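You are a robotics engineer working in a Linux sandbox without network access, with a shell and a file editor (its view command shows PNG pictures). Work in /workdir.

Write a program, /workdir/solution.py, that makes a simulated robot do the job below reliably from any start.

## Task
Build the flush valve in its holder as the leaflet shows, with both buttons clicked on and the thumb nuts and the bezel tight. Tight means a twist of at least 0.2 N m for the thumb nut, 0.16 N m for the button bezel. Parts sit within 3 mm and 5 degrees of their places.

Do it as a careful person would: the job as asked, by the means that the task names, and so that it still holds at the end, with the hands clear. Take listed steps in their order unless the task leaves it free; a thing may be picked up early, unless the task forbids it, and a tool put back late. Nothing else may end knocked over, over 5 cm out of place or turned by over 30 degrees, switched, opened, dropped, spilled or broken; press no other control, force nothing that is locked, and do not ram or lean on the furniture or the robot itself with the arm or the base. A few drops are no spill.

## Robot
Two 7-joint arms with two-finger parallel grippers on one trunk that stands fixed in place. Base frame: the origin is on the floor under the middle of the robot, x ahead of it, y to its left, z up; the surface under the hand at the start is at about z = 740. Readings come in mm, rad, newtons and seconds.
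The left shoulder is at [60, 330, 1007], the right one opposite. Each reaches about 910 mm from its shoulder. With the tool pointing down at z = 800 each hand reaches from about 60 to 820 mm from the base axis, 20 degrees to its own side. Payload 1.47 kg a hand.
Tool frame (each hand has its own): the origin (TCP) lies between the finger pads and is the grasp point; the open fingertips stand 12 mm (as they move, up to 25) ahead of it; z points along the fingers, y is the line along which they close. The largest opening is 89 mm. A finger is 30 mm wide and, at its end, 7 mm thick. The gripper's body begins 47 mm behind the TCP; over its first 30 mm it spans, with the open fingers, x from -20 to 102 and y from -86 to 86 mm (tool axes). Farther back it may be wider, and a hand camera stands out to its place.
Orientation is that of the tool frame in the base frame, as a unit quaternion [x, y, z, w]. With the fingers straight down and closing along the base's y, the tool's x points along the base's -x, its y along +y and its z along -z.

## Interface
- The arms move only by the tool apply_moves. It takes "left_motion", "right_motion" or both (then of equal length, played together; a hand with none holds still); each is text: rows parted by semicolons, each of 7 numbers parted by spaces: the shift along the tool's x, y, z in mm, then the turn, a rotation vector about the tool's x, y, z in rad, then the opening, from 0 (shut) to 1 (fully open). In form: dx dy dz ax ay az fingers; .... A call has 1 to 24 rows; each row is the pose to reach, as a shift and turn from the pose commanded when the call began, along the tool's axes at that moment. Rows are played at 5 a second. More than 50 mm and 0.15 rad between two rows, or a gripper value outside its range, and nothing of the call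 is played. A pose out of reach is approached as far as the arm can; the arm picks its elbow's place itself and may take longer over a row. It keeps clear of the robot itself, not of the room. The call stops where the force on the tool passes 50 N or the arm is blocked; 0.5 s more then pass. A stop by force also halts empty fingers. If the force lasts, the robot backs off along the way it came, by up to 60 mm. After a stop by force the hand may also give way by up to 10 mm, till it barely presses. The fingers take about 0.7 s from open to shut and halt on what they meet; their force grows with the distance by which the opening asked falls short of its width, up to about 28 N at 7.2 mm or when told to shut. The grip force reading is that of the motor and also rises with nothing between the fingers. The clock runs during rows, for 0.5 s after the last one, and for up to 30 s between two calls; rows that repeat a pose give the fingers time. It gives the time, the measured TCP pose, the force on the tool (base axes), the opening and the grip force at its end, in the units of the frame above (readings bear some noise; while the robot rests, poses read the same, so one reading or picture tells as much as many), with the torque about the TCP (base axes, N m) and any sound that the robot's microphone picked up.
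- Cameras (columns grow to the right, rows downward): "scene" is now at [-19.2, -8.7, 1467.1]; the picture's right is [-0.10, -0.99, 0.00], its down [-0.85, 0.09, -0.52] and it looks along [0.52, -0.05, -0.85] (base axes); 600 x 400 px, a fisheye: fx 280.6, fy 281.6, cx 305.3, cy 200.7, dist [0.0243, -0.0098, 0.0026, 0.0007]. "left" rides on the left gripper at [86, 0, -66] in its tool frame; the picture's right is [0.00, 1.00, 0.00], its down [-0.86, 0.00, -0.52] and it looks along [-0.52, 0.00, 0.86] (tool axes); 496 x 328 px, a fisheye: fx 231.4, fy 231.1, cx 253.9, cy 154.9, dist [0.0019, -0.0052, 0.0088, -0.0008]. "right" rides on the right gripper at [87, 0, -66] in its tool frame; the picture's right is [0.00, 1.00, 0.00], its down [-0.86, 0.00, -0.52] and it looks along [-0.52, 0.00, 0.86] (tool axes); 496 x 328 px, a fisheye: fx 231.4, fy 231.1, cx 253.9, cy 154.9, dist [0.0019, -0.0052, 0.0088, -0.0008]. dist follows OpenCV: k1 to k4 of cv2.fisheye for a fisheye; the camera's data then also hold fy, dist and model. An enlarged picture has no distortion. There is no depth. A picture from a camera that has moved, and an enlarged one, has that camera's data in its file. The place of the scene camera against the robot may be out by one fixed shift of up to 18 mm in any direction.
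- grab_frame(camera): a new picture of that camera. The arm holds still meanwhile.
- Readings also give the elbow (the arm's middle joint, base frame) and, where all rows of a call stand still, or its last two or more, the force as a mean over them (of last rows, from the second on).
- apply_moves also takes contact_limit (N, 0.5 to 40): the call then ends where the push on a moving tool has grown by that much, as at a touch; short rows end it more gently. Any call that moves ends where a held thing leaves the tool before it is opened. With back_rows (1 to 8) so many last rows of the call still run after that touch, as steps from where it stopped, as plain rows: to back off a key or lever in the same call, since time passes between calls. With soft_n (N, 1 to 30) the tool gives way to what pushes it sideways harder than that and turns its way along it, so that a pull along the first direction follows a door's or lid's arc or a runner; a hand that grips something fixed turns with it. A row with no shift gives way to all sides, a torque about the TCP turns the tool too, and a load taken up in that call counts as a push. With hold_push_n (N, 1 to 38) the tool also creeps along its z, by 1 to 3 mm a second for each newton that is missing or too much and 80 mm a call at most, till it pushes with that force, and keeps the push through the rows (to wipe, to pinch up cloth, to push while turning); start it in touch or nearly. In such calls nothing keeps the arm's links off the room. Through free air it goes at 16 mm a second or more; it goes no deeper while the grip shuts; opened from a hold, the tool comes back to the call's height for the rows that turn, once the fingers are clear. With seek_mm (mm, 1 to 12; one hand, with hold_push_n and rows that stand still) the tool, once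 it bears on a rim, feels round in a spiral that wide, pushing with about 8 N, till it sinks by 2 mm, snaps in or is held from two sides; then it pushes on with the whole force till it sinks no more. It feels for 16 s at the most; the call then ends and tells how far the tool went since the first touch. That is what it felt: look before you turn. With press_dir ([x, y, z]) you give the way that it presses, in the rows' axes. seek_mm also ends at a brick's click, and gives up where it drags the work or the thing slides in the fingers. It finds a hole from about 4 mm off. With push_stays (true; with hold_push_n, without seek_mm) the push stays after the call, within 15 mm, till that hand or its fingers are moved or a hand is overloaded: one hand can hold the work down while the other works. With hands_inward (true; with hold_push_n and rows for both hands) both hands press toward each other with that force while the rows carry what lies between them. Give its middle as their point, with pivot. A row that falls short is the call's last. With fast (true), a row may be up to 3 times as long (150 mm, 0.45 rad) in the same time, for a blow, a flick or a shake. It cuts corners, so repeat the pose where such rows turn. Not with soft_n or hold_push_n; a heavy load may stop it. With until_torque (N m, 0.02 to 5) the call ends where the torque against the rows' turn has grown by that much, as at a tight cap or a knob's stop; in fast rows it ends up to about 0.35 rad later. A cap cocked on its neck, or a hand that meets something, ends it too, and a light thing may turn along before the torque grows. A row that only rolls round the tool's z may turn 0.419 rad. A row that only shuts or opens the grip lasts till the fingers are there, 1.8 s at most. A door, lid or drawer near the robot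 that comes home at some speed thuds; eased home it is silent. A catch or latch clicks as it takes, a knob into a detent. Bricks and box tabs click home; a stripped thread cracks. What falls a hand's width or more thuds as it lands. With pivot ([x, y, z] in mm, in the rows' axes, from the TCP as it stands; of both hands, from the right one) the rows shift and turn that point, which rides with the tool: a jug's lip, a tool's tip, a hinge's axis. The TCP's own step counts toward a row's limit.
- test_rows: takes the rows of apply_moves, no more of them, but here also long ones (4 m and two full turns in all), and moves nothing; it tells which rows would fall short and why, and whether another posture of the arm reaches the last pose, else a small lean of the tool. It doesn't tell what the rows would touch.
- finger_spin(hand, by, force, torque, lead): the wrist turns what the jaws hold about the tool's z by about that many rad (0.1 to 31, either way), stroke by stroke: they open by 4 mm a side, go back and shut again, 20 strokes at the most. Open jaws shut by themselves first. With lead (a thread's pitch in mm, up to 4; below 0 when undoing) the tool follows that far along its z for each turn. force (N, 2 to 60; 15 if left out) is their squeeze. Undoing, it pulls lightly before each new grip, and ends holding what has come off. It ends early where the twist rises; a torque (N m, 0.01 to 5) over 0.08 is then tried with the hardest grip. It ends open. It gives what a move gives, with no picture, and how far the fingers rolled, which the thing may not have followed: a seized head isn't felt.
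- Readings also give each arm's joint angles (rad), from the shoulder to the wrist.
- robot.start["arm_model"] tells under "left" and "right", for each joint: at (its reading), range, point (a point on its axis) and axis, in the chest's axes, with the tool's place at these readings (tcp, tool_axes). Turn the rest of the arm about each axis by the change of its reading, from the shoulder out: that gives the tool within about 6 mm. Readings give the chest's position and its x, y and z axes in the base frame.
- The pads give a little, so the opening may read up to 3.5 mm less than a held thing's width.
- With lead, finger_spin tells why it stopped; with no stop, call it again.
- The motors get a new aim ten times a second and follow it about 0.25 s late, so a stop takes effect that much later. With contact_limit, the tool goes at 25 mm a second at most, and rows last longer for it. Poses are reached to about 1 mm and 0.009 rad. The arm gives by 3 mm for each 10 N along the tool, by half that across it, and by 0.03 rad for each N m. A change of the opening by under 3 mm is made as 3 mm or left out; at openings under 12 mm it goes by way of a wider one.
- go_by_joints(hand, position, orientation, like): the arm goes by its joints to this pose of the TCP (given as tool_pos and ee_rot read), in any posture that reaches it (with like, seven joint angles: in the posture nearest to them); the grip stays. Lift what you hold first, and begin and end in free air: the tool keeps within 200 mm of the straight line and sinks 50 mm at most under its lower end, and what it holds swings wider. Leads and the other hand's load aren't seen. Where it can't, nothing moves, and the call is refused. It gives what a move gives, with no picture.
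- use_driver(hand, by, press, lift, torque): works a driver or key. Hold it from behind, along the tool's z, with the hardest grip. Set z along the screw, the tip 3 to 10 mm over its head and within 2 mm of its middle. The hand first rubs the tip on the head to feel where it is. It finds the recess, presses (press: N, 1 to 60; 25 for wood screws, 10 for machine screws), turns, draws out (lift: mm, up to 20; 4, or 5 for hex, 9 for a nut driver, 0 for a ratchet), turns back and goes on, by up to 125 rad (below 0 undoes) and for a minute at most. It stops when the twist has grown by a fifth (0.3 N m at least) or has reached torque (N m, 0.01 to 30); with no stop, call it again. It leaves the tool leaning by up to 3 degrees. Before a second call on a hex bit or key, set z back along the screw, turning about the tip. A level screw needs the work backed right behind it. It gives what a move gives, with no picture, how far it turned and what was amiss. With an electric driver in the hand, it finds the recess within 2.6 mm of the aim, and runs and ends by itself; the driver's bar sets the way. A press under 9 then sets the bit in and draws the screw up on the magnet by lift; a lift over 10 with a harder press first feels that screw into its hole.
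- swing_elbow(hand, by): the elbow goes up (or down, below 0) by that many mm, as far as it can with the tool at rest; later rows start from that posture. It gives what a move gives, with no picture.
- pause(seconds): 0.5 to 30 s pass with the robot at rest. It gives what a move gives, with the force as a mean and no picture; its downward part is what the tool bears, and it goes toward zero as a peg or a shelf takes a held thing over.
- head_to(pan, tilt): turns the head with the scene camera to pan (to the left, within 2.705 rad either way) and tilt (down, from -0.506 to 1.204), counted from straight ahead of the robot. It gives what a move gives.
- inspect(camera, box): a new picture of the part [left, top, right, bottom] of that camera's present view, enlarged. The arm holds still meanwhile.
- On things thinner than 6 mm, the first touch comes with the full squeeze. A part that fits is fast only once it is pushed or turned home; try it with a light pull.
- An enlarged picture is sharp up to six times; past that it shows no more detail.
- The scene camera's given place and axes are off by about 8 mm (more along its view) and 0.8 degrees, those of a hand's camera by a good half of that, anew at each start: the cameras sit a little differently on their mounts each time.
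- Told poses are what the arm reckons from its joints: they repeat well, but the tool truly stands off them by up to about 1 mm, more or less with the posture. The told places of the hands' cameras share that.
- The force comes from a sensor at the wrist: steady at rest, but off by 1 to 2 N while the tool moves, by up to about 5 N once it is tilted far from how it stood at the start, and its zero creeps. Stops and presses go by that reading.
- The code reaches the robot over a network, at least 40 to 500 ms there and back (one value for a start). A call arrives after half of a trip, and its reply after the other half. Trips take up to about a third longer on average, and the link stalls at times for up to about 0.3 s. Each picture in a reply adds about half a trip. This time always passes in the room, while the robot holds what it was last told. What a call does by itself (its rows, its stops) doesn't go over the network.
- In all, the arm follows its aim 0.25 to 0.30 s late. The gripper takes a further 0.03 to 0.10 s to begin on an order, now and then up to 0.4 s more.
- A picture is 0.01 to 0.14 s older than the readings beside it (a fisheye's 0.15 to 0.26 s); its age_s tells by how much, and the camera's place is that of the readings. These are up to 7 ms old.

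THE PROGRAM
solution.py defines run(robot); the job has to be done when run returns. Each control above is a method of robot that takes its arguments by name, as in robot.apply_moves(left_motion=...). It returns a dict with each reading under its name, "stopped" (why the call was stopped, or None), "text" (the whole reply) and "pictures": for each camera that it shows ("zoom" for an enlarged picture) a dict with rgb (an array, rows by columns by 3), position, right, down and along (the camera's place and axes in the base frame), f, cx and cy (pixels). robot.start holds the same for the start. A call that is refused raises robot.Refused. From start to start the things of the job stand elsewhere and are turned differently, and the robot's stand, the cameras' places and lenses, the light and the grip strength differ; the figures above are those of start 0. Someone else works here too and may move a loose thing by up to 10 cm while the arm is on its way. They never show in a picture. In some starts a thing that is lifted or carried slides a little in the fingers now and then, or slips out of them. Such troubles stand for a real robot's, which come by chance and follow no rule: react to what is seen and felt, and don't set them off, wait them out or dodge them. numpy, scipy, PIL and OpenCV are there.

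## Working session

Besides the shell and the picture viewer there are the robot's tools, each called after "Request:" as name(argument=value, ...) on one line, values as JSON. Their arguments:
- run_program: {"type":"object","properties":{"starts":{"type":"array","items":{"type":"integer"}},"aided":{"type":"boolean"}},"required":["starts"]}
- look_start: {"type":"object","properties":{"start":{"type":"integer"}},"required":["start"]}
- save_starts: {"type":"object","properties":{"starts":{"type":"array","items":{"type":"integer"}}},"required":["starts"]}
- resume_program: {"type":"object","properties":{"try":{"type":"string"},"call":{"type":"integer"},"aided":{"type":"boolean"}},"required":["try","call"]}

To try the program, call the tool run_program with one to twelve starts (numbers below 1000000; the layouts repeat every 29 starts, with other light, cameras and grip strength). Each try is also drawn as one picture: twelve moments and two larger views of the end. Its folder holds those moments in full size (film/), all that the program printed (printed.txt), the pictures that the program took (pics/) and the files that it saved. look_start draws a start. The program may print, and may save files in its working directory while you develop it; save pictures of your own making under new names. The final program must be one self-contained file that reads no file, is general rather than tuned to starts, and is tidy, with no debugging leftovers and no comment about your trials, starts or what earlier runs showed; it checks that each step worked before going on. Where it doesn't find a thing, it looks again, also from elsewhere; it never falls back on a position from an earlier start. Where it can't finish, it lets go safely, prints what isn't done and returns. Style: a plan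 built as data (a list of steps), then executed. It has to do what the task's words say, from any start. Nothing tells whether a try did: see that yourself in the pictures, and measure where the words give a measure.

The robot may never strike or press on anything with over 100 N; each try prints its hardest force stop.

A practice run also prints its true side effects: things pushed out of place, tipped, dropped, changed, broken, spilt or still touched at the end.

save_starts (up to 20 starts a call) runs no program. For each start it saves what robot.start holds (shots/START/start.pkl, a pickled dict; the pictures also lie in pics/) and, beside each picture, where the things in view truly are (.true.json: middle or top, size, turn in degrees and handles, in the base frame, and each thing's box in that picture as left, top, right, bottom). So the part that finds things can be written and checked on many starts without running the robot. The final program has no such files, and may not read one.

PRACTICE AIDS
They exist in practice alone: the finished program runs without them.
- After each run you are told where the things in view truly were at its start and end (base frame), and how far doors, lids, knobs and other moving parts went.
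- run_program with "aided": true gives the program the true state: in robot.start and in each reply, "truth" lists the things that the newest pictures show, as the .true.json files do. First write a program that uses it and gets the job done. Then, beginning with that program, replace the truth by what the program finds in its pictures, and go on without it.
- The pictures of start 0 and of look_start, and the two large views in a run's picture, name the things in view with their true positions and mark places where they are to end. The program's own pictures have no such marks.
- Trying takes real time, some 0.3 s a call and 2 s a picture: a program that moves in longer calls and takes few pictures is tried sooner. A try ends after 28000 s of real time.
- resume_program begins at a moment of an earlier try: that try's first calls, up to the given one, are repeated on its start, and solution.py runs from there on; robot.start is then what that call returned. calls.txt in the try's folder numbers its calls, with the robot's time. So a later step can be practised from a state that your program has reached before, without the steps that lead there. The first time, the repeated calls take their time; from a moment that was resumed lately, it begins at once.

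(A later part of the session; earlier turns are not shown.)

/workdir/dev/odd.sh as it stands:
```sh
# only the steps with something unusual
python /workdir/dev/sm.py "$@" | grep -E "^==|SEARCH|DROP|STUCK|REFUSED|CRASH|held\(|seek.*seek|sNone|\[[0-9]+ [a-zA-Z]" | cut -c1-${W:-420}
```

Request:
run_program(starts=[1,3,4,5,8,9,11,17,18,19,12,15], aided=true)

```text
start 1: the program ran to its end; ended at 805 s after 287 calls; force stops 0; side effects: none; picture: runs/043_start1/film.png
truly, at the start (base frame, mm): valve seal middle [526.0, 300.0, 748.0], turned -134.0 degrees; overflow tube middle [783.0, 192.0, 789.0], turned 77.0 degrees; large float middle [670.0, 257.0, 753.0], turned 144.0 degrees; float collar middle [751.0, 389.0, 747.0], turned 13.0 degrees; small float middle [586.0, 411.0, 751.0], turned 132.0 degrees; float collar middle [479.0, 396.0, 747.0], turned -159.0 degrees; column spacer middle [447.0, -70.0, 790.0], turned -84.0 degrees; push rod middle [565.0, -166.0, 763.0], turned -90.0 degrees; column spacer middle [700.0, 73.0, 790.0], turned 35.0 degrees; push rod middle [565.0, -214.0, 763.0], turned -90.0 degrees; valve bridge middle [461.0, 165.0, 755.0], turned 32.0 degrees; thumb nut middle [496.0, -140.0, 747.0], turned -173.0 degrees; thumb nut middle [683.0, -293.0, 747.0], turned -156.0 degrees; small flush button middle [703.0, -116.0, 749.0], turned 86.0 degrees; large flush button middle [556.0, -313.0, 752.0], turned 172.0 degrees; button bezel middle [525.0, -55.0, 756.0], turned 163.0 degrees
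truly, at the end (base frame, mm): valve seal middle [526.0, 300.0, 748.0], turned -134.0 degrees; overflow tube middle [783.0, 192.0, 789.0], turned 77.0 degrees; large float middle [670.0, 257.0, 753.0], turned 144.0 degrees; float collar middle [751.0, 389.0, 747.0], turned 13.0 degrees; small float middle [586.0, 411.0, 751.0], turned 132.0 degrees; float collar middle [479.0, 396.0, 747.0], turned -159.0 degrees; column spacer middle [595.0, 29.0, 826.0], turned -84.0 degrees; push rod middle [565.0, -166.0, 763.0], turned -90.0 degrees; column spacer middle [595.0, 162.0, 826.0], turned 31.0 degrees; push rod middle [565.0, -214.0, 763.0], turned -90.0 degrees; valve bridge middle [442.0, 189.0, 755.0], turned 53.0 degrees; thumb nut middle [496.0, -140.0, 747.0], turned -173.0 degrees; thumb nut middle [683.0, -293.0, 747.0], turned -156.0 degrees; small flush button middle [703.0, -116.0, 749.0], turned 86.0 degrees; large flush button middle [556.0, -313.0, 752.0], turned 172.0 degrees; button bezel middle [525.0, -55.0, 756.0], turned 163.0 degrees
stopped: too much went wrong in trying to put the bridge on the columns

start 3: the program ran to its end; ended at 951 s after 311 calls; force stops 0; side effects: none; picture: runs/043_start3/film.png
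truly, at the start (base frame, mm): valve seal middle [428.0, 431.0, 748.0], turned 40.0 degrees; overflow tube middle [660.0, 176.0, 789.0], turned 142.0 degrees; large float middle [561.0, 539.0, 753.0], turned 163.0 degrees; float collar middle [423.0, 113.0, 747.0], turned 140.0 degrees; small float middle [602.0, 428.0, 751.0], turned 108.0 degrees; float collar middle [627.0, 265.0, 747.0], turned -5.0 degrees; column spacer middle [795.0, -112.0, 790.0], turned -12.0 degrees; push rod middle [515.0, -116.0, 763.0], turned -90.0 degrees; column spacer middle [690.0, 64.0, 790.0], turned 80.0 degrees; push rod middle [515.0, -164.0, 763.0], turned -90.0 degrees; valve bridge middle [430.0, 258.0, 755.0], turned -90.0 degrees; thumb nut middle [735.0, -255.0, 747.0], turned 47.0 degrees; thumb nut middle [365.0, 204.0, 747.0], turned -45.0 degrees; small flush button middle [396.0, -81.0, 749.0], turned 152.0 degrees; large flush button middle [587.0, -2.0, 752.0], turned 21.0 degrees; button bezel middle [509.0, -245.0, 756.0], turned -175.0 degrees
truly, at the end (base frame, mm): valve seal middle [428.0, 431.0, 748.0], turned 40.0 degrees; overflow tube middle [660.0, 176.0, 789.0], turned 142.0 degrees; large float middle [561.0, 539.0, 753.0], turned 163.0 degrees; float collar middle [415.0, 102.0, 747.0], turned 148.0 degrees; small float middle [602.0, 428.0, 751.0], turned 108.0 degrees; float collar middle [627.0, 265.0, 747.0], turned -5.0 degrees; column spacer middle [544.0, 78.0, 826.0], turned 18.0 degrees; push rod middle [515.0, -116.0, 763.0], turned -90.0 degrees; column spacer middle [547.0, 212.0, 826.0], turned 99.0 degrees; push rod middle [515.0, -164.0, 763.0], turned -90.0 degrees; valve bridge middle [367.0, 259.0, 755.0], turned -136.0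 degrees; thumb nut middle [735.0, -255.0, 747.0], turned 47.0 degrees; thumb nut middle [365.0, 204.0, 747.0], turned -45.0 degrees; small flush button middle [396.0, -81.0, 749.0], turned 152.0 degrees; large flush button middle [587.0, -2.0, 752.0], turned 21.0 degrees; button bezel middle [509.0, -245.0, 756.0], turned -175.0 degrees
stopped: too much went wrong in trying to put the bridge on the columns

start 4: the program ran to its end; ended at 1792 s after 1114 calls; force stops 0; side effects: none; picture: runs/043_start4/film.png
truly, at the start (base frame, mm): valve seal middle [582.0, 289.0, 748.0], turned -54.0 degrees; overflow tube middle [479.0, 427.0, 789.0], turned -122.0 degrees; large float middle [677.0, 400.0, 753.0], turned -38.0 degrees; float collar middle [439.0, 288.0, 747.0], turned -69.0 degrees; small float middle [530.0, 181.0, 751.0], turned 74.0 degrees; float collar middle [665.0, 281.0, 747.0], turned 6.0 degrees; column spacer middle [455.0, -289.0, 790.0], turned -123.0 degrees; push rod middle [565.0, -216.0, 763.0], turned -90.0 degrees; column spacer middle [718.0, -53.0, 790.0], turned 148.0 degrees; push rod middle [565.0, -264.0, 763.0], turned -90.0 degrees; valve bridge middle [482.0, 35.0, 755.0], turned 72.0 degrees; thumb nut middle [518.0, -84.0, 747.0], turned -163.0 degrees; thumb nut middle [644.0, 167.0, 747.0], turned -87.0 degrees; small flush button middle [524.0, -411.0, 749.0], turned -146.0 degrees; large flush button middle [590.0, -84.0, 752.0], turned -107.0 degrees; button bezel middle [710.0, -139.0, 756.0], turned -60.0 degrees
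truly, at the end (base frame, mm): valve seal middle [582.0, 289.0, 748.0], turned -54.0 degrees; overflow tube middle [479.0, 427.0, 789.0], turned -122.0 degrees; large float middle [677.0, 400.0, 753.0], turned -38.0 degrees; float collar middle [439.0, 288.0, 747.0], turned -69.0 degrees; small float middle [530.0, 181.0, 751.0], turned 74.0 degrees; float collar middle [665.0, 281.0, 747.0], turned 6.0 degrees; column spacer middle [594.0, -22.0, 826.0], turned -93.0 degrees; push rod middle [595.0, 37.0, 907.0], turned 119.0 degrees; column spacer middle [595.0, 111.0, 826.0], turned 90.0 degrees; push rod middle [595.0, 61.0, 907.0], turned -59.0 degrees; valve bridge middle [594.0, 44.0, 892.0], turned -90.0 degrees; thumb nut middle [437.0, 18.0, 747.0], turned -89.0 degrees; thumb nut middle [594.0, 111.0, 900.0], turned 129.0 degrees; small flush button middle [594.0, 62.0, 919.0], turned -87.0 degrees; large flush button middle [594.0, 40.0, 919.0], turned -91.0 degrees; button bezel middle [708.0, -276.0, 756.0], turned 65.0 degrees

start 5: the program did not end by itself; ended at 269 s after 137 calls; force stops 0; side effects: none; picture: runs/043_start5/film.png
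truly, at the start (base frame, mm): valve seal middle [531.0, 480.0, 748.0], turned 168.0 degrees; overflow tube middle [494.0, 259.0, 789.0], turned -74.0 degrees; large float middle [413.0, 441.0, 753.0], turned 0.0 degrees; float collar middle [632.0, 472.0, 747.0], turned 88.0 degrees; small float middle [606.0, 348.0, 751.0], turned 124.0 degrees; float collar middle [759.0, 368.0, 747.0], turned 62.0 degrees; column spacer middle [506.0, -106.0, 790.0], turned -65.0 degrees; push rod middle [565.0, -166.0, 763.0], turned -90.0 degrees; column spacer middle [656.0, -251.0, 790.0], turned 121.0 degrees; push rod middle [565.0, -214.0, 763.0], turned -90.0 degrees; valve bridge middle [466.0, 55.0, 755.0], turned -62.0 degrees; thumb nut middle [831.0, -113.0, 747.0], turned -80.0 degrees; thumb nut middle [731.0, 215.0, 747.0], turned -119.0 degrees; small flush button middle [511.0, -266.0, 749.0], turned 20.0 degrees; large flush button middle [454.0, -235.0, 752.0], turned -82.0 degrees; button bezel middle [728.0, 12.0, 756.0], turned -116.0 degrees
truly, at the end (base frame, mm): valve seal middle [594.0, 100.0, 790.0], turned 115.0 degrees; overflow tube middle [494.0, 259.0, 789.0], turned -74.0 degrees; large float middle [413.0, 441.0, 753.0], turned 0.0 degrees; float collar middle [632.0, 472.0, 747.0], turned 88.0 degrees; small float middle [606.0, 348.0, 751.0], turned 124.0 degrees; float collar middle [759.0, 368.0, 747.0], turned 62.0 degrees; column spacer middle [506.0, -106.0, 790.0], turned -65.0 degrees; push rod middle [565.0, -166.0, 763.0], turned -90.0 degrees; column spacer middle [656.0, -251.0, 790.0], turned 121.0 degrees; push rod middle [565.0, -214.0, 763.0], turned -90.0 degrees; valve bridge middle [466.0, 55.0, 755.0], turned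 -62.0 degrees; thumb nut middle [831.0, -113.0, 747.0], turned -80.0 degrees; thumb nut middle [731.0, 215.0, 747.0], turned -119.0 degrees; small flush button middle [511.0, -266.0, 749.0], turned 20.0 degrees; large flush button middle [454.0, -235.0, 752.0], turned -82.0 degrees; button bezel middle [728.0, 12.0, 756.0], turned -116.0 degrees

start 8: the program did not end by itself; ended at 53 s after 28 calls; force stops 0; side effects: none; picture: runs/043_start8/film.png
truly, at the start (base frame, mm): valve seal middle [429.0, 224.0, 748.0], turned -100.0 degrees; overflow tube middle [593.0, 276.0, 789.0], turned 100.0 degrees; large float middle [484.0, 325.0, 753.0], turned 16.0 degrees; float collar middle [641.0, 375.0, 747.0], turned 167.0 degrees; small float middle [450.0, 408.0, 751.0], turned 22.0 degrees; float collar middle [512.0, 222.0, 747.0], turned 50.0 degrees; column spacer middle [472.0, -82.0, 790.0], turned 149.0 degrees; push rod middle [565.0, -116.0, 763.0], turned -90.0 degrees; column spacer middle [650.0, 27.0, 790.0], turned 81.0 degrees; push rod middle [565.0, -164.0, 763.0], turned -90.0 degrees; valve bridge middle [457.0, 88.0, 755.0], turned -18.0 degrees; thumb nut middle [411.0, -184.0, 747.0], turned -136.0 degrees; thumb nut middle [420.0, -49.0, 747.0], turned -24.0 degrees; small flush button middle [742.0, 51.0, 749.0], turned -45.0 degrees; large flush button middle [614.0, -46.0, 752.0], turned -157.0 degrees; button bezel middle [763.0, -36.0, 756.0], turned -131.0 degrees
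truly, at the end (base frame, mm): valve seal middle [429.0, 224.0, 748.0], turned -100.0 degrees; overflow tube middle [593.0, 276.0, 789.0], turned 100.0 degrees; large float middle [484.0, 325.0, 753.0], turned 16.0 degrees; float collar middle [641.0, 375.0, 747.0], turned 167.0 degrees; small float middle [450.0, 408.0, 751.0], turned 22.0 degrees; float collar middle [512.0, 222.0, 747.0], turned 50.0 degrees; column spacer middle [472.0, -82.0, 790.0], turned 149.0 degrees; push rod middle [565.0, -116.0, 763.0], turned -90.0 degrees; column spacer middle [650.0, 27.0, 790.0], turned 81.0 degrees; push rod middle [565.0, -164.0, 763.0], turned -90.0 degrees; valve bridge middle [457.0, 88.0, 755.0], turned -18.0 degrees; thumb nut middle [411.0, -184.0, 747.0], turned -136.0 degrees; thumb nut middle [420.0, -49.0, 747.0], turned -24.0 degrees; small flush button middle [742.0, 51.0, 749.0], turned -45.0 degrees; large flush button middle [614.0, -46.0, 752.0], turned -157.0 degrees; button bezel middle [763.0, -36.0, 756.0], turned -131.0 degrees

start 9: the program ran to its end; ended at 2485 s after 1169 calls; force stops 0; side effects: flush float big on the floor; picture: runs/043_start9/film.png
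truly, at the start (base frame, mm): valve seal middle [648.0, 303.0, 748.0], turned -4.0 degrees; overflow tube middle [761.0, 305.0, 789.0], turned 140.0 degrees; large float middle [554.0, 406.0, 753.0], turned 100.0 degrees; float collar middle [779.0, 152.0, 747.0], turned 134.0 degrees; small float middle [796.0, 396.0, 751.0], turned 87.0 degrees; float collar middle [726.0, 580.0, 747.0], turned -104.0 degrees; column spacer middle [731.0, -125.0, 790.0], turned -145.0 degrees; column spacer middle [697.0, -21.0, 790.0], turned 12.0 degrees; valve bridge middle [554.0, 96.0, 755.0], turned -169.0 degrees; thumb nut middle [555.0, -8.0, 747.0], turned -14.0 degrees; thumb nut middle [572.0, 232.0, 747.0], turned -98.0 degrees; small flush button middle [871.0, -78.0, 749.0], turned -169.0 degrees; large flush button middle [569.0, -140.0, 752.0], turned -82.0 degrees; button bezel middle [720.0, -286.0, 756.0], turned 88.0 degrees; valve base middle [695.0, 145.0, 822.0], turned -90.0 degrees
truly, at the end (base frame, mm): overflow tube middle [694.0, 149.0, 835.0], turned 138.0 degrees; float collar middle [511.0, 208.0, 747.0], turned 134.0 degrees; small float middle [796.0, 396.0, 751.0], turned 87.0 degrees; float collar middle [726.0, 580.0, 747.0], turned -104.0 degrees; column spacer middle [695.0, 77.0, 826.0], turned 90.0 degrees; push rod middle [701.0, 100.0, 889.0], turned -144.0 degrees; column spacer middle [693.0, 211.0, 826.0], turned 30.0 degrees; valve bridge middle [695.0, 145.0, 891.0], turned -90.0 degrees; thumb nut middle [555.0, -8.0, 747.0], turned -14.0 degrees; thumb nut middle [694.0, 211.0, 900.0], turned -101.0 degrees; small flush button middle [871.0, -78.0, 749.0], turned -169.0 degrees; large flush button middle [536.0, 110.0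, 752.0], turned -82.0 degrees; button bezel middle [720.0, -286.0, 756.0], turned 88.0 degrees
stopped: the push rod is nowhere to be seen

start 11: the program ran to its end; ended at 2838 s after 1679 calls; force stops 0; side effects: none; picture: runs/043_start11/film.png
truly, at the start (base frame, mm): valve seal middle [635.0, 209.0, 748.0], turned 110.0 degrees; overflow tube middle [733.0, 243.0, 789.0], turned -25.0 degrees; large float middle [431.0, 26.0, 753.0], turned 117.0 degrees; float collar middle [731.0, 121.0, 747.0], turned 71.0 degrees; small float middle [494.0, 290.0, 751.0], turned 96.0 degrees; float collar middle [479.0, 206.0, 747.0], turned 107.0 degrees; column spacer middle [766.0, -272.0, 790.0], turned -101.0 degrees; push rod middle [565.0, -216.0, 763.0], turned -90.0 degrees; column spacer middle [503.0, 49.0, 790.0], turned 154.0 degrees; push rod middle [565.0, -264.0, 763.0], turned -90.0 degrees; valve bridge middle [467.0, -123.0, 755.0], turned -149.0 degrees; thumb nut middle [669.0, -196.0, 747.0], turned 117.0 degrees; thumb nut middle [798.0, 55.0, 747.0], turned -51.0 degrees; small flush button middle [465.0, -273.0, 749.0], turned 106.0 degrees; large flush button middle [642.0, -81.0, 752.0], turned 4.0 degrees; button bezel middle [739.0, -50.0, 756.0], turned -152.0 degrees
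truly, at the end (base frame, mm): valve seal middle [663.0, 46.0, 766.0], turned -158.0 degrees; overflow tube middle [733.0, 243.0, 789.0], turned -25.0 degrees; large float middle [431.0, 26.0, 753.0], turned 117.0 degrees; float collar middle [610.0, 243.0, 747.0], turned 43.0 degrees; small float middle [494.0, 290.0, 751.0], turned 96.0 degrees; float collar middle [479.0, 206.0, 747.0], turned 107.0 degrees; column spacer middle [594.0, -23.0, 826.0], turned 105.0 degrees; push rod middle [595.0, 61.0, 907.0], turned -61.0 degrees; column spacer middle [595.0, 111.0, 826.0], turned 177.0 degrees; valve bridge middle [595.0, 44.0, 891.0], turned -90.0 degrees; thumb nut middle [669.0, -196.0, 747.0], turned 117.0 degrees; thumb nut middle [595.0, 111.0, 900.0], turned 105.0 degrees; large flush button middle [517.0, 159.0, 752.0], turned 35.0 degrees; button bezel middle [736.0, -107.0, 756.0], turned -152.0 degrees; valve base middle [595.0, 44.0, 822.0], turned -91.0 degrees; valve leaflet middle [930.0, 336.0, 873.0], turned -96.0 degrees
~~^^^^^^^^^^^^^^^^^^^^^^
  File "solution.py", line 2186, in <lambda>
    old = getattr(cls, name); setattr(cls, name, lambda self, *a, **k: f(old, self, *a, **k))
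                                                                       ~^^^^^^^^^^^^^^^^^^^^
  File "solution.py", line 2191, in _
    if _time.time() - _D['t0'] > _D.get('cap', 4200): raise RuntimeError('dev time cap')
                                                      ^^^^^^^^^^^^^^^^^^^^^^^^^^^^^^^^^^
RuntimeError: dev time cap

start 17: the program ran to its end; ended at 1780 s after 1183 calls; force stops 0; side effects: none; picture: runs/043_start17/film.png
truly, at the start (base frame, mm): valve seal middle [643.0, 145.0, 748.0], turned -165.0 degrees; overflow tube middle [769.0, 178.0, 789.0], turned 148.0 degrees; large float middle [494.0, 198.0, 753.0], turned -145.0 degrees; float collar middle [606.0, -132.0, 747.0], turned 87.0 degrees; small float middle [442.0, 367.0, 751.0], turned -19.0 degrees; float collar middle [690.0, 53.0, 747.0], turned 28.0 degrees; column spacer middle [541.0, -196.0, 790.0], turned 23.0 degrees; push rod middle [565.0, -266.0, 763.0], turned -90.0 degrees; column spacer middle [466.0, -321.0, 790.0], turned 53.0 degrees; push rod middle [565.0, -314.0, 763.0], turned -90.0 degrees; valve bridge middle [459.0, -60.0, 755.0], turned 116.0 degrees; thumb nut middle [722.0, -275.0, 747.0], turned 3.0 degrees; thumb nut middle [496.0, 91.0, 747.0], turned 130.0 degrees; small flush button middle [436.0, -209.0, 749.0], turned 128.0 degrees; large flush button middle [498.0, -384.0, 752.0], turned -32.0 degrees; button bezel middle [677.0, -408.0, 756.0], turned -2.0 degrees
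truly, at the end (base frame, mm): valve seal middle [595.0, 0.0, 790.0], turned -128.0 degrees; overflow tube middle [596.0, 0.0, 835.0], turned 33.0 degrees; large float middle [597.0, 0.0, 805.0], turned -55.0 degrees; float collar middle [597.0, 0.0, 862.0], turned -18.0 degrees; small float middle [597.0, 1.0, 844.0], turned -46.0 degrees; float collar middle [597.0, 1.0, 825.0], turned -152.0 degrees; column spacer middle [596.0, 63.0, 826.0], turned 61.0 degrees; push rod middle [566.0, -265.0, 763.0], turned -88.0 degrees; column spacer middle [596.0, -72.0, 826.0], turned 77.0 degrees; push rod middle [565.0, -314.0, 763.0], turned -90.0 degrees; valve bridge middle [455.0, 37.0, 755.0], turned -98.0 degrees; thumb nut middle [695.0, -316.0, 747.0], turned 1.0 degrees; thumb nut middle [499.0, 93.0, 747.0], turned 141.0 degrees; small flush button middle [436.0, -209.0, 749.0], turned 128.0 degrees; large flush button middle [498.0, -384.0, 752.0], turned -32.0 degrees; button bezel middle [677.0, -408.0, 756.0], turned -2.0 degrees
stopped: too much went wrong in trying to put the bridge on the columns

start 18: the program ran to its end; ended at 1466 s after 945 calls; force stops 0; side effects: none; picture: runs/043_start18/film.png
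truly, at the start (base frame, mm): valve seal middle [330.0, 425.0, 748.0], turned -31.0 degrees; overflow tube middle [542.0, 132.0, 789.0], turned 143.0 degrees; large float middle [472.0, 307.0, 753.0], turned -143.0 degrees; float collar middle [325.0, 248.0, 747.0], turned -11.0 degrees; small float middle [478.0, 434.0, 751.0], turned -153.0 degrees; float collar middle [577.0, 235.0, 747.0], turned 41.0 degrees; column spacer middle [567.0, -213.0, 790.0], turned 170.0 degrees; push rod middle [415.0, -116.0, 763.0], turned -90.0 degrees; column spacer middle [559.0, -63.0, 790.0], turned 111.0 degrees; push rod middle [415.0, -164.0, 763.0], turned -90.0 degrees; valve bridge middle [325.0, 103.0, 755.0], turned -127.0 degrees; thumb nut middle [461.0, -15.0, 747.0], turned 65.0 degrees; thumb nut middle [650.0, 110.0, 747.0], turned 69.0 degrees; small flush button middle [334.0, -166.0, 749.0], turned 156.0 degrees; large flush button middle [327.0, -30.0, 752.0], turned 59.0 degrees; button bezel middle [433.0, -285.0, 756.0], turned 70.0 degrees
truly, at the end (base frame, mm): valve seal middle [330.0, 425.0, 748.0], turned -31.0 degrees; overflow tube middle [542.0, 132.0, 789.0], turned 143.0 degrees; large float middle [472.0, 307.0, 753.0], turned -143.0 degrees; float collar middle [325.0, 248.0, 747.0], turned -11.0 degrees; small float middle [478.0, 434.0, 751.0], turned -153.0 degrees; float collar middle [577.0, 235.0, 747.0], turned 41.0 degrees; column spacer middle [445.0, 78.0, 826.0], turned -159.0 degrees; push rod middle [402.0, 106.0, 776.0], turned -133.0 degrees; column spacer middle [444.0, 212.0, 826.0], turned 125.0 degrees; push rod middle [445.0, 162.0, 907.0], turned -61.0 degrees; valve bridge middle [445.0, 145.0, 892.0], turned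 -89.0 degrees; thumb nut middle [445.0, 212.0, 900.0], turned 79.0 degrees; thumb nut middle [650.0, 110.0, 747.0], turned 69.0 degrees; small flush button middle [334.0, -166.0, 749.0], turned 156.0 degrees; large flush button middle [327.0, -30.0, 752.0], turned 59.0 degrees; button bezel middle [433.0, -285.0, 756.0], turned 70.0 degrees
stopped: the push rod is nowhere to be seen

start 19: the program ran to its end; ended at 637 s after 301 calls; force stops 0; side effects: none; picture: runs/043_start19/film.png
truly, at the start (base frame, mm): valve seal middle [446.0, 302.0, 748.0], turned -101.0 degrees; overflow tube middle [730.0, -126.0, 789.0], turned -81.0 degrees; large float middle [533.0, 320.0, 753.0], turned -163.0 degrees; float collar middle [621.0, 108.0, 747.0], turned 124.0 degrees; small float middle [666.0, 188.0, 751.0], turned 123.0 degrees; float collar middle [721.0, 62.0, 747.0], turned 167.0 degrees; column spacer middle [493.0, -163.0, 790.0], turned 56.0 degrees; push rod middle [565.0, -316.0, 763.0], turned -90.0 degrees; column spacer middle [432.0, -143.0, 790.0], turned 163.0 degrees; push rod middle [565.0, -364.0, 763.0], turned -90.0 degrees; valve bridge middle [497.0, 110.0, 755.0], turned 89.0 degrees; thumb nut middle [682.0, 3.0, 747.0], turned 129.0 degrees; small flush button middle [551.0, -195.0, 749.0], turned 179.0 degrees; large flush button middle [442.0, -452.0, 752.0], turned -17.0 degrees; button bezel middle [677.0, -390.0, 756.0], turned -83.0 degrees; valve base middle [595.0, -55.0, 822.0], turned -90.0 degrees
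truly, at the end (base frame, mm): valve seal middle [446.0, 302.0, 748.0], turned -101.0 degrees; overflow tube middle [730.0, -126.0, 789.0], turned -81.0 degrees; large float middle [533.0, 320.0, 753.0], turned -163.0 degrees; float collar middle [681.0, 63.0, 747.0], turned 115.0 degrees; small float middle [666.0, 188.0, 751.0], turned 123.0 degrees; float collar middle [721.0, 62.0, 747.0], turned 167.0 degrees; column spacer middle [596.0, 13.0, 826.0], turned 95.0 degrees; push rod middle [565.0, -316.0, 763.0], turned -90.0 degrees; column spacer middle [595.0, -122.0, 826.0], turned 167.0 degrees; push rod middle [565.0, -364.0, 763.0], turned -90.0 degrees; valve bridge middle [496.0, 165.0, 755.0], turned 30.0 degrees; thumb nut middle [682.0, 3.0, 747.0], turned 129.0 degrees; thumb nut middle [665.0, -137.0, 747.0], turned 128.0 degrees; small flush button middle [551.0, -195.0, 749.0], turned 179.0 degrees; large flush button middle [442.0, -452.0, 752.0], turned -17.0 degrees; button bezel middle [677.0, -390.0, 756.0], turned -83.0 degrees
stopped: too much went wrong in trying to put the bridge on the columns

start 12: the program ran to its end; ended at 1981 s after 1255 calls; force stops 0; side effects: flush full on the floor; picture: runs/043_start12/film.png
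truly, at the start (base frame, mm): valve seal middle [566.0, 153.0, 748.0], turned -26.0 degrees; overflow tube middle [776.0, 29.0, 789.0], turned -155.0 degrees; large float middle [655.0, 246.0, 753.0], turned 114.0 degrees; float collar middle [458.0, 152.0, 747.0], turned 168.0 degrees; small float middle [475.0, 235.0, 751.0], turned 122.0 degrees; float collar middle [618.0, 324.0, 747.0], turned 142.0 degrees; column spacer middle [512.0, -244.0, 790.0], turned 153.0 degrees; push rod middle [565.0, -266.0, 763.0], turned -90.0 degrees; column spacer middle [560.0, -136.0, 790.0], turned -114.0 degrees; push rod middle [565.0, -314.0, 763.0], turned -90.0 degrees; valve bridge middle [434.0, 11.0, 755.0], turned 106.0 degrees; thumb nut middle [430.0, -117.0, 747.0], turned -71.0 degrees; thumb nut middle [616.0, -230.0, 747.0], turned 161.0 degrees; small flush button middle [411.0, -298.0, 749.0], turned 86.0 degrees; large flush button middle [839.0, -301.0, 752.0], turned 178.0 degrees; button bezel middle [762.0, -270.0, 756.0], turned -78.0 degrees
truly, at the end (base frame, mm): valve seal middle [566.0, 153.0, 748.0], turned -26.0 degrees; overflow tube middle [436.0, -2.0, 789.0], turned -171.0 degrees; large float middle [435.0, -126.0, 753.0], turned 104.0 degrees; float collar middle [458.0, 152.0, 747.0], turned 168.0 degrees; small float middle [475.0, 235.0, 751.0], turned 122.0 degrees; float collar middle [618.0, 324.0, 747.0], turned 142.0 degrees; column spacer middle [596.0, -73.0, 826.0], turned 160.0 degrees; push rod middle [595.0, -13.0, 907.0], turned 67.0 degrees; column spacer middle [595.0, 62.0, 826.0], turned -81.0 degrees; push rod middle [595.0, 11.0, 907.0], turned -61.0 degrees; valve bridge middle [596.0, -6.0, 891.0], turned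 -90.0 degrees; thumb nut middle [595.0, 61.0, 900.0], turned -110.0 degrees; thumb nut middle [616.0, -230.0, 747.0], turned 161.0 degrees; small flush button middle [595.0, 11.0, 919.0], turned -90.0 degrees; large flush button middle [716.0, 29.0, 12.0], turned -178.0 degrees; button bezel middle [595.0, -1.0, 918.0], turned 150.0 degrees

start 15: the program ran to its end; ended at 1487 s after 831 calls; force stops 0; side effects: none; picture: runs/043_start15/film.png
truly, at the start (base frame, mm): valve seal middle [625.0, 225.0, 748.0], turned 154.0 degrees; overflow tube middle [377.0, 355.0, 789.0], turned 82.0 degrees; large float middle [464.0, 446.0, 753.0], turned -94.0 degrees; float collar middle [716.0, 55.0, 747.0], turned 153.0 degrees; small float middle [494.0, 190.0, 751.0], turned 138.0 degrees; float collar middle [384.0, 220.0, 747.0], turned 29.0 degrees; column spacer middle [488.0, -134.0, 790.0], turned -43.0 degrees; column spacer middle [707.0, -171.0, 790.0], turned 65.0 degrees; push rod middle [515.0, -264.0, 763.0], turned -90.0 degrees; valve bridge middle [428.0, 39.0, 755.0], turned -62.0 degrees; thumb nut middle [580.0, -278.0, 747.0], turned 68.0 degrees; thumb nut middle [635.0, 103.0, 747.0], turned 43.0 degrees; small flush button middle [363.0, -263.0, 749.0], turned -177.0 degrees; large flush button middle [675.0, -276.0, 752.0], turned -77.0 degrees; button bezel middle [713.0, -379.0, 756.0], turned -116.0 degrees; valve base middle [545.0, 45.0, 822.0], turned -90.0 degrees
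truly, at the end (base frame, mm): valve seal middle [625.0, 225.0, 748.0], turned 154.0 degrees; overflow tube middle [377.0, 355.0, 789.0], turned 82.0 degrees; large float middle [464.0, 446.0, 753.0], turned -94.0 degrees; float collar middle [716.0, 55.0, 747.0], turned 153.0 degrees; small float middle [494.0, 190.0, 751.0], turned 138.0 degrees; float collar middle [384.0, 220.0, 747.0], turned 29.0 degrees; column spacer middle [544.0, 112.0, 826.0], turned -35.0 degrees; column spacer middle [545.0, -22.0, 826.0], turned 76.0 degrees; push rod middle [544.0, 61.0, 907.0], turned -61.0 degrees; valve bridge middle [545.0, 45.0, 891.0], turned -90.0 degrees; thumb nut middle [580.0, -278.0, 747.0], turned 68.0 degrees; thumb nut middle [544.0, 112.0, 900.0], turned -16.0 degrees; small flush button middle [545.0, 62.0, 919.0], turned -91.0 degrees; large flush button middle [545.0, 40.0, 919.0], turned -94.0 degrees; button bezel middle [545.0, 50.0, 918.0], turned -51.0 degrees
```

```bash
cd /workdir; W=560 bash dev/odd.sh 043; for s in 5 8; do tail -3 runs/043_start$s/log.txt | cut -c1-200; tail -3 runs/043_start$s/printed.txt; done
```

```text
== 043_start1
10@113: L0 thud DROP(137 bridge -119,60,198 -> -152,93,15 t180) [137 the valve bridge has slipped out of the fingers] sNone/.00 SEARCH(145) [167 PRINT examine [441.3 189.1 778. ] t-3 r0.56] L0 [189 the fingers did not close on the valve bridge as they should] SEARCH(190) [203 PRINT examine [441.  189.  777.8] t1 r0.59] R0 [221 the fingers did not close on the valve bridge as they should] SEARCH(222) [237 PRINT examine [441. 189. 778.] t1 r0.58] L15 [253 the fingers did not close on the valve bridge as they should] SEARCH(254) [267 PRINT examine [441.1 18
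== 043_start11
2@42: L0 thud DROP(64 seal 0,4,190 -> 67,1,26 t52) [64 the valve seal has slipped out of the fingers] sNone/.00 SEARCH(74) [96 PRINT examine [662.8  46.2 766. ] t53 r0.95] [96 PRINT no move valve seal] [100 PRINT no move valve seal] L15> [112 the float collar does not lie as it seemed to] [113 PRINT no move valve seal] [117 PRINT no move valve seal] L0> [142 PRINT no move valve seal] [147 PRINT no move valve seal] R0> [177 PRINT no move valve seal] [183 PRINT no move valve seal] R15> [211 PRINT no move valve seal] [216 PRINT no move valve seal] L30> [244
9@993: R15 thud DROP(1015 spacer 0,-67,244 -> 29,-184,13 t90) [1015 the column spacer has slipped out of the fingers] sNone/.00 SEARCH(1023) [1045 PRINT examine none [600. 730. 755.]] R0> L60> L0 thud [1143 the column spacer has slipped out of the fingers] sNone/.00 SEARCH(1152) [1178 PRINT examine none [580. 750. 755.]] [1192 PRINT examine none [ 730. -110.  755.]] [1205 PRINT examine none [ 590. -650.  755.]] L15> L60> L0 ok s-1.1/.92
11@1328: L0 thud DROP(1351 nut 64,71,182 -> 120,74,7 t0) [1351 the thumb nut has slipped out of the fingers] sNone/.00 SEARCH(1360) [1382 PRINT examine none [420. 150. 755.]] [1395 PRINT examine none [ 960. -460.  755.]] L15 ok s2.1/.98
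16@1471: R0 thud DROP(1493 rod -13,-142,236 -> -33,-154,4 t90) [1493 the push rod has slipped out of the fingers] sNone/.00 SEARCH(1502) L0> R60> R0 held(1594 r0.94 d5) seek ok s1.2/.93
17@1605: R0 thud DROP(1629 button -157,82,175 -> -78,114,12 t0) [1629 the large flush button has slipped out of the fingers] sNone/.00 SEARCH(1640) [1662 PRINT examine none [ 570. -650.  755.]] R0 CRASH END real 3301
== 043_start12
10@111: L0 thud DROP(135 bridge -43,2,204 -> -124,59,30 t11) [135 the valve bridge has slipped out of the fingers] sNone/.00 SEARCH(145) [171 PRINT examine [472.1  52.6 771. ] t-5 r0.92] L0 ok s0.3/.92
11@204: R0 thud DROP(232 nut -46,15,200 -> ?) [232 the thumb nut has slipped out of the fingers] sNone/.00 SEARCH(242) L0 ok s-0.2/.98
15@290: R0 DROP(314 rod -4,-18,213 -> -12,-47,149 t90) [314 the push rod has slipped out of the fingers] sNone/.00 SEARCH(324) [350 PRINT examine none [720. -60. 755.]] [363 PRINT examine none [ 570. -270.  755.]] [375 PRINT examine none [ 800. -690.  755.]] [388 PRINT examine none [ 564.9 -290.3  749. ]] [401 PRINT examine [583.6 -52.7 888.7] t88 r0.67] R55> [419 the fingers did not close on the push rod as they should] SEARCH(420) [433 PRINT examine none [583.  -52.3 888.7]] [455 PRINT examine none [720. -60. 755.]] [468 PRINT examine none [ 570. -270.
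16@625: R0 thud DROP(647 rod -9,-92,235 -> -68,-151,4 t90) [647 the push rod has slipped out of the fingers] sNone/.00 SEARCH(655) R60> held(690 r0.98 d5) R0 ok s0.4/.98
17@727: R30> DROP(751 button -102,-41,180 -> 119,34,-728 t90) [751 the large flush button has slipped out of the fingers] SEARCH(752) [774 PRINT examine none [560. 680. 755.]] [788 PRINT examine none [ 560. -670.  755.]] [801 PRINT examine none [ 670. -690.  755.]] [815 PRINT examine none [595.2  -5.2 820. ]] [828 PRINT examine none [485.2  -5.2 740. ]] [841 PRINT examine [769.  141.6 827.8] t65 r0.61] [841 PRINT no move large flush button] SEARCH(846) [858 PRINT examine [735.2 192.2 890.9] t87 r0.73] [858 PRINT no move large flush button] [864 PRINT no 
19@975: R60> DROP(1004 button -134,-246,83 -> -88,-225,9 t90) [1004 the small flush button has slipped out of the fingers] SEARCH(1005) R0> L60> L0 ok s-0.4/.98
21@1125: R0 thud DROP(1151 bezel 18,-23,231 -> 277,-167,16 t0) [1151 the button bezel has slipped out of the fingers] sNone/.00 SEARCH(1159) [1181 PRINT examine none [570. 690. 755.]] [1194 PRINT examine none [670. 690. 755.]] [1207 PRINT examine none [630.  30. 755.]] R30 held(1244 r0.87 d4) seek ok s-0.3/.91
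== 043_start15
10@113: R0 thud DROP(135 bridge -69,-4,193 -> -114,-1,15 t0) [135 the valve bridge has slipped out of the fingers] sNone/.00 SEARCH(146) L0 ok s0.4/.89
15@230: R0 DROP(254 rod 0,17,220 -> -2,38,149 t90) [254 the push rod has slipped out of the fingers] sNone/.00 SEARCH(264) [286 PRINT examine [544.3  83.  889.5] t89 r0.64] L0> held(308 r1.00 d23) R0 seek ok s0.5/.94
16@349: L60> held(372 r0.98 d7) R0 thud, thud [398 the push rod has slipped out of the fingers] sNone/.00 SEARCH(408) L60> L0 ok s0.6/.85
17@490: R0 DROP(516 button 52,-133,170 -> 71,-188,12 t0) [516 the large flush button has slipped out of the fingers] sNone/.00 SEARCH(526) [548 PRINT examine none [ 570. -640.  755.]] R0 ok s1.7/.93
21@714: R0 thud DROP(740 bezel 27,-67,226 -> 108,-437,16 t0) [740 the button bezel has slipped out of the fingers] sNone/.00 SEARCH(750) [772 PRINT examine none [ 580. -640.  755.]] [790 PRINT examine none [580.  10. 755.]] R0 ok s0.7/.81
== 043_start17
2@41: L0 thud DROP(65 seal 20,62,191 -> 28,143,8 t0) [65 the valve seal has slipped out of the fingers] sNone/.00 SEARCH(76) L0 seek ok s-0.1/.96
3@130: L15 thud DROP(154 tube 0,5,231 -> 98,-271,20 t97) [154 the overflow tube has slipped out of the fingers] sNone/.00 SEARCH(164) R-20> L0 ok s0.1/.90
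4@247: L0 thud DROP(270 float 0,4,196 -> -113,-7,19 t13) [270 the large float has slipped out of the fingers] sNone/.00 SEARCH(282) [305 PRINT examine [481.  -13.5 758. ] t13 r0.97] R0 ok s2.0/.97
5@339: L0 thud DROP(364 collar 1,5,186 -> 144,27,7 t0) [364 the float collar has slipped out of the fingers] sNone/.00 SEARCH(376) R-20> R15 ok s2.0/.86
7@490: L0 thud DROP(513 collar 0,3,189 -> -123,70,19 t90) [513 the float collar has slipped out of the fingers] sNone/.00 SEARCH(524) R45> R0 seek ok s1.3/.87
9@640: R0 DROP(661 spacer -80,-222,152 -> 11,-276,22 t101) [661 the column spacer has slipped out of the fingers] sNone/.00 SEARCH(670) [692 PRINT examine [ 605.4 -281.5  761.8] t79 r0.87] R0> R60> R0 ok s-1.0/.91
10@777: L0 DROP(803 bridge -33,-13,207 -> ?) [803 the valve bridge has slipped out of the fingers] sNone/.00 SEARCH(813) [835 PRINT examine [454.4  37.  777.2] t-1 r0.53] R0 [848 the valve bridge does not lie as it seemed to] SEARCH(849) [865 PRINT examine none [454.2  36.6 776.9]] [888 PRINT examine [454.5  37.3 776.8] t-1 r0.53] R15 [908 the fingers did not close on the valve bridge as they should] SEARCH(909) [925 PRINT examine none [453.8  36.5 776.4]] [948 PRINT examine [454.8  37.8 777.4] t-0 r0.55] R0 [959 the valve bridge does not lie as it seeme
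== 043_start18
10@115: L0 DROP(139 bridge -80,-27,183 -> -122,-40,15 t0) [139 the valve bridge has slipped out of the fingers] sNone/.00 SEARCH(148) R0 ok s0.2/.90
15@230: L0 thud DROP(255 rod -7,-52,205 -> 9,-141,4 t90) [255 the push rod has slipped out of the fingers] sNone/.00 SEARCH(263) L-20> [292 the fingers did not close on the push rod as they should] SEARCH(293) R0> R60> R0 ok s0.7/.97
16@383: R0 thud DROP(405 rod -3,-43,237 -> -43,-39,36 t104) [405 the push rod has slipped out of the fingers] sNone/.00 SEARCH(415) [437 PRINT examine none [ 420. -120.  755.]] [450 PRINT examine none [ 220. -540.  755.]] [464 PRINT examine none [500. 200. 755.]] [478 PRINT examine none [ 415.2 -139.7  749. ]] [492 PRINT examine none [445.4 145.  820. ]] [505 PRINT examine none [335.4 145.  740. ]] [518 PRINT examine none [575.4 145.  740. ]] [531 PRINT examine none [335.4 375.  740. ]] [544 PRINT examine none [575.4 375.  740. ]] SEARCH(564) [579 PRINT 
== 043_start19
8@42: L0 held(69 r0.89 d4) ok s-0.7/.84
10@115: R0 thud DROP(137 bridge -57,102,203 -> ?) [137 the valve bridge has slipped out of the fingers] sNone/.00 SEARCH(145) [167 PRINT examine none [ 370. -740.  755.]] [181 PRINT examine [501.  165.6 777.2] t-2 r0.56] L0 [197 the fingers did not close on the valve bridge as they should] SEARCH(198) [211 PRINT examine [501.4 164.9 777.4] t-5 r0.62] L0 [231 the fingers did not close on the valve bridge as they should] SEARCH(232) [245 PRINT examine [501.3 165.6 776.9] t3 r0.56] R0 [263 the fingers did not close on the valve bridge as they should] SEARCH
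== 043_start3
10@112: L0 DROP(135 bridge 0,0,210 -> -177,114,15 t180) [135 the valve bridge has slipped out of the fingers] sNone/.00 SEARCH(143) [165 PRINT examine [367.8 257.9 777.9] t-6 r0.58] R0 [177 the valve bridge does not lie as it seemed to] SEARCH(178) [193 PRINT examine [367.6 258.1 777.9] t4 r0.58] R15 [211 the fingers did not close on the valve bridge as they should] SEARCH(212) [227 PRINT examine [367.8 257.9 778. ] t-5 r0.60] L15 [244 the fingers did not close on the valve bridge as they should] SEARCH(245) [258 PRINT examine [368.1 258.  777.8] t-6 r0.
== 043_start4
8@71: R15 [90 the column spacer has slipped out of the fingers] sNone/.00 SEARCH(99) [121 PRINT examine [ 678.3 -115.9  753. ] t90 r0.80] R0> R60> L0 ok s-2.1/.86
10@246: R0 [264 the valve bridge has slipped out of the fingers] sNone/.00 SEARCH(274) L0 ok s0.7/.83
11@321: L60> thud, thud DROP(348 nut -101,15,189 -> -168,119,7 t0) [348 the thumb nut has slipped out of the fingers] SEARCH(349) L0 ok s0.9/.98
15@395: R0 thud DROP(419 rod -7,-53,206 -> -70,-103,4 t90) [419 the push rod has slipped out of the fingers] sNone/.00 SEARCH(429) [442 PRINT no move push rod] SEARCH(446) [450 PRINT no move push rod] [454 PRINT no move push rod] L0> L-20> [499 the fingers did not close on the push rod as they should] SEARCH(500) L0> [519 the push rod does not lie as it seemed to] SEARCH(520) R0> held(549 r0.98 d9) R0> R0 ok s1.0/.94
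16@611: R60> DROP(633 rod -96,-196,66 -> -154,-174,4 t90) [633 the push rod has slipped out of the fingers] SEARCH(634) R0> R60> held(696 r0.92 d7) R0 seek ok s0.6/.97
17@736: L0 thud DROP(762 button 0,-7,232 -> -175,83,12 t90) [762 the large flush button has slipped out of the fingers] sNone/.00 SEARCH(770) R0> held(807 r0.95 d5) L60> R0 ok s0.2/.00
19@896: R0> L60> [945 the left arm fell short of a pose] [946 the left arm fell short of a pose] [947 the left arm fell short of a pose] L0 ok s2.6/.97
21@1009: R0 thud DROP(1035 bezel 77,-123,212 -> 111,-322,16 t180) [1035 the button bezel has slipped out of the fingers] sNone/.00 SEARCH(1044) [1066 PRINT examine none [ 590. -640.  755.]] [1080 PRINT examine none [630.  10. 755.]] [1085 PRINT no move button bezel] [1091 PRINT no move button bezel] [1091 no hand has a way to take the button bezel] [1092 PRINT no move button bezel] [1098 PRINT no move button bezel] [1098 no hand has a way to take the button bezel] [1099 PRINT no move button bezel] [1105 PRINT no move button bezel] [1105 no hand has a way
== 043_start5
2@46: L0 thud DROP(68 seal -38,232,190 -> -37,299,8 t0) [68 the valve seal has slipped out of the fingers] sNone/.00 SEARCH(78) L0 seek ok s-0.3/.98
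== 043_start8
== 043_start9
3@104: L0 thud DROP(127 tube 5,44,230 -> 127,100,49 t0) [127 the overflow tube has slipped out of the fingers] sNone/.00 SEARCH(135) L15 ok s0.4/.94
4@181: L0 thud, thud DROP(204 float 0,6,195 -> -2681,2324,-713 t90) [204 the large float has slipped out of the fingers] sNone/.00 SEARCH(213) [236 PRINT examine none [695.7 144.4 820. ]] [249 PRINT examine none [585.7 144.4 740. ]] [261 PRINT examine none [825.7 144.4 740. ]] [274 PRINT examine none [585.7 374.4 740. ]] [287 PRINT examine none [825.7 374.4 740. ]] [301 PRINT examine none [585.7 -85.6 740. ]] [313 PRINT examine none [825.7 -85.6 740. ]] [327 PRINT examine none [585.7 604.4 740. ]] [339 PRINT examine none [825.7 604.4 740. ]] [354 PRINT e
9@404: R30 DROP(426 spacer 24,-212,140 -> -43,-220,13 t90) [426 the column spacer has slipped out of the fingers] sNone/.00 SEARCH(436) L0> L60> L15 ok s-0.0/.91
10@542: L0 DROP(564 bridge -71,-25,197 -> -117,-26,15 t0) [564 the valve bridge has slipped out of the fingers] sNone/.00 SEARCH(572) L15 ok s0.3/.93
15@654: L15 thud, thud DROP(676 rod 0,16,222 -> -103,87,4 t90) [676 the push rod has slipped out of the fingers] sNone/.00 SEARCH(684) L0> R60> held(748 r0.95 d6) [758 PRINT no move push rod] [758 PRINT no move push rod] R0> [787 PRINT no move push rod] [792 PRINT no move push rod] [792 PRINT no move push rod] R0> [817 PRINT no move push rod] L15 ok s1.8/.94
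16@853: L15 thud DROP(875 rod -10,-77,236 -> -9,-151,4 t90) [875 the push rod has slipped out of the fingers] sNone/.00 SEARCH(883) R60> held(917 r0.97 d5) L15 held(948 r0.90 d21) ok sNone/.00 [964 the push rod is not on its seat] SEARCH(964) [985 PRINT examine none [860. 120. 755.]] [998 PRINT examine none [ 820. -550.  755.]] [1011 PRINT examine none [ 670. -120.  755.]] [1024 PRINT examine none [ 665.  -141.3  749. ]] [1038 PRINT examine none [695.7 144.4 820. ]] [1051 PRINT examine none [585.7 144.4 740. ]] [1063 PRINT examine none [825.7 144.4 740. 
 132   237   refresh overflow tube [492.9 259.2 739.4] rot[-0. -0.  0.] r0.87 truth [494.0, 259.0, 789.0] y-74.0 t0 z740.0
 133   237   choose left [492.9 259.2 842.2] h-15 t0.0 w28/42 -> [594.2  99.9 890.3] h-30 t-0.0 cost 0.0 FINAL 9.8s
 133   237 TAKE L0
   1     1 STEP 0 find the holder and the parts real 1
  26    45     test_rows {} | None F None w None  ['left hand would fall short: row 3 (row 3: the arm would meet the other arm; short by 54.0 mm and 0.279 rad; no clear posture reaches the last pose f
```

```bash
cd /workdir; cat /sys/fs/cgroup/memory.events /sys/fs/cgroup/memory.max /sys/fs/cgroup/memory.peak 2>/dev/null; dmesg 2>/dev/null | tail -3; free -m; df -h /workdir | tail -1; du -sh runs; sed -n '/^ 93[0-9]/,/^ 965/p' runs/043_start9/log.txt | cut -c1-230 | head -24; grep -E "^ *(94[2-9]) " runs/043_start4/moves.txt | cut -c1-200;  grep -E "^ *(94[2-6]) " runs/043_start4/log.txt | cut -c1-330
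```

```text
               total        used        free      shared  buff/cache   available
Mem:            3984         351        3253          13         622        3633
Swap:              0           0           0
/dev/vda        252G  5.9G   76G   8% /
4.5G	runs
 932  2038   spot push rod [ 665.1 -116.   744. ] rot[  0.  -0. -75.] r1.00
 936  2044   spot push rod [ 665.1 -116.2  744. ] rot[  0.  -0. -75.] r0.99
 944  2057   held push rod [695.2 137.  940.4] rot[ -2.    0.6 -91.2] r0.81 d [-0.8  0.5  0.6 -1.6  0.7 -0.1] truth [696.0, 137.0, 960.0] y87.0 t179 z941.0
 944  2057   sight valve bridge [-0.1  0.3  0.4] yaw -0.3 sup 0.92
 948  2062   held push rod [695.4 138.1 901.2] rot[-11.3 -20.  -90.6] r0.90 d [-9.4  0.1  9.5  0.4 20.8  0.1] truth [696.0, 137.0, 932.0] y87.0 t179 z912.0
 948  2062   sight valve bridge [-0.1  0.7  0.4] yaw -0.3 sup 0.93
 951  2069     apply_moves {'contact_limit': 5} | [700.3, 120.0, 954.8] F [0.5, 0.7, -0.6] w 7.7 stopped in row 11 (left hand): TOUCH's l []
 951  2069   slide True err [ 0.3 -0.4  0.4] bottom [696.1 137.9 897.9] F [0.5, 0.7, -0.6]
 964  2087   seat None push rod [695.6 137.4 888. ] rot[ 0.   0.  -0.7] r0.00 truth [695.0, 162.0, 907.0] y-61.0 t0 z888.0
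 964  2087 PRINT put a push rod into the bridge: the push rod is not on its seat
 964  2087 SEARCH push rod
 973  2095 survey clues [array([860., 120.]), array([ 820., -550.]), array([ 670., -120.])]
 977  2106   refresh None
 981  2112   refresh None
 985  2120   refresh None
 985  2120 PRINT examine none [860. 120. 755.]
 990  2134   refresh None
 994  2139   refresh None
 998  2147   refresh None
 998  2147 PRINT examine none [ 820. -550.  755.]
1002  2157   refresh None
1006  2163   refresh None
1011  2172   refresh None
1011  2172 PRINT examine none [ 670. -120.  755.]
 942 l n1 aim [423.5 136.9 768.1] h238 t60.1 got [423.8 137.  768.1] h238 t60.2 F[-0.5, -0.3, 0.2] w41.2/33.1 [ 2.2 -1.1 -2.1  2.1  0.   0.9 -2.1]
 943 l n3 aim [423.8 137.  776.1] h238 t60.2 got [423.4 136.8 776.3] h238 t60.2 F[-0.4, -0.4, -0.1] w41.2/33.1 [ 2.2 -1.  -2.1  2.1  0.   1.  -2.1]
 944 l n3 aim [423.4 136.8 816.3] h238 t60.2 got [423.3 136.9 816.4] h238 t60.2 F[-0.2, -0.2, 0.1] w41.2/33.1 [ 2.1 -1.  -2.   2.2  0.1  1.  -2.1]
 945 l n16 aim [ 411.4 -100.6  842.9] h-90 t-29.8 got [414.1 -58.1 837.4] h264 t-14.0 F[0.0, 0.4, 0.2] w41.2/33.1 [ 3.1 -1.2 -1.7  1.7 -1.2  1.7 -0.1]
 946 l n9 aim [414.1 -58.1 967.4] h264 t-14.0 got [415.  -56.9 910.9] h264 t-13.9 F[0.1, 0.4, -0.1] w41.2/33.1 [ 3.1 -1.  -1.6  1.6 -1.1  1.7 -0.2]
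 947 l n5 aim [415.  -56.9 978.3] h264 t-13.9 got [416.9 -55.9 931.1] h265 t-13.3 F[-0.2, 0.1, 0.3] w41.2/33.1 [ 3.1 -1.  -1.6  1.6 -1.   1.7 -0.2]
 948 l n4 aim [416.9 -55.9 978.5] h265 t-13.3 got [417.8 -54.7 955.3] h265 t-13.3 F[0.0, 0.0, 0.3] w41.2/33.1 [ 3.1 -0.9 -1.7  1.6 -0.9  1.7 -0.2]
 945  1392     apply_moves {} | [414.1, -58.1, 837.4] F [0.0, 0.4, 0.2] w 41.2  ['left hand out of reach, approached as far as the arm can: row 12 (row 12: joint 1 at its end (1 is at the shoulder); short by 9.0 mm and 0.052 rad)']
 945  1392 PRINT put the small button on its rod: the left arm fell short of a pose
 946  1394     apply_moves {} | [415.0, -56.9, 910.9] F [0.1, 0.4, -0.1] w 41.2  ['left hand out of reach, approached as far as the arm can: row 6 (row 6: joint 1 at its end (1 is at the shoulder); short by 14.0 mm and 0.0 rad)']
 946  1394 PRINT put the small button on its rod: the left arm fell short of a pose
```

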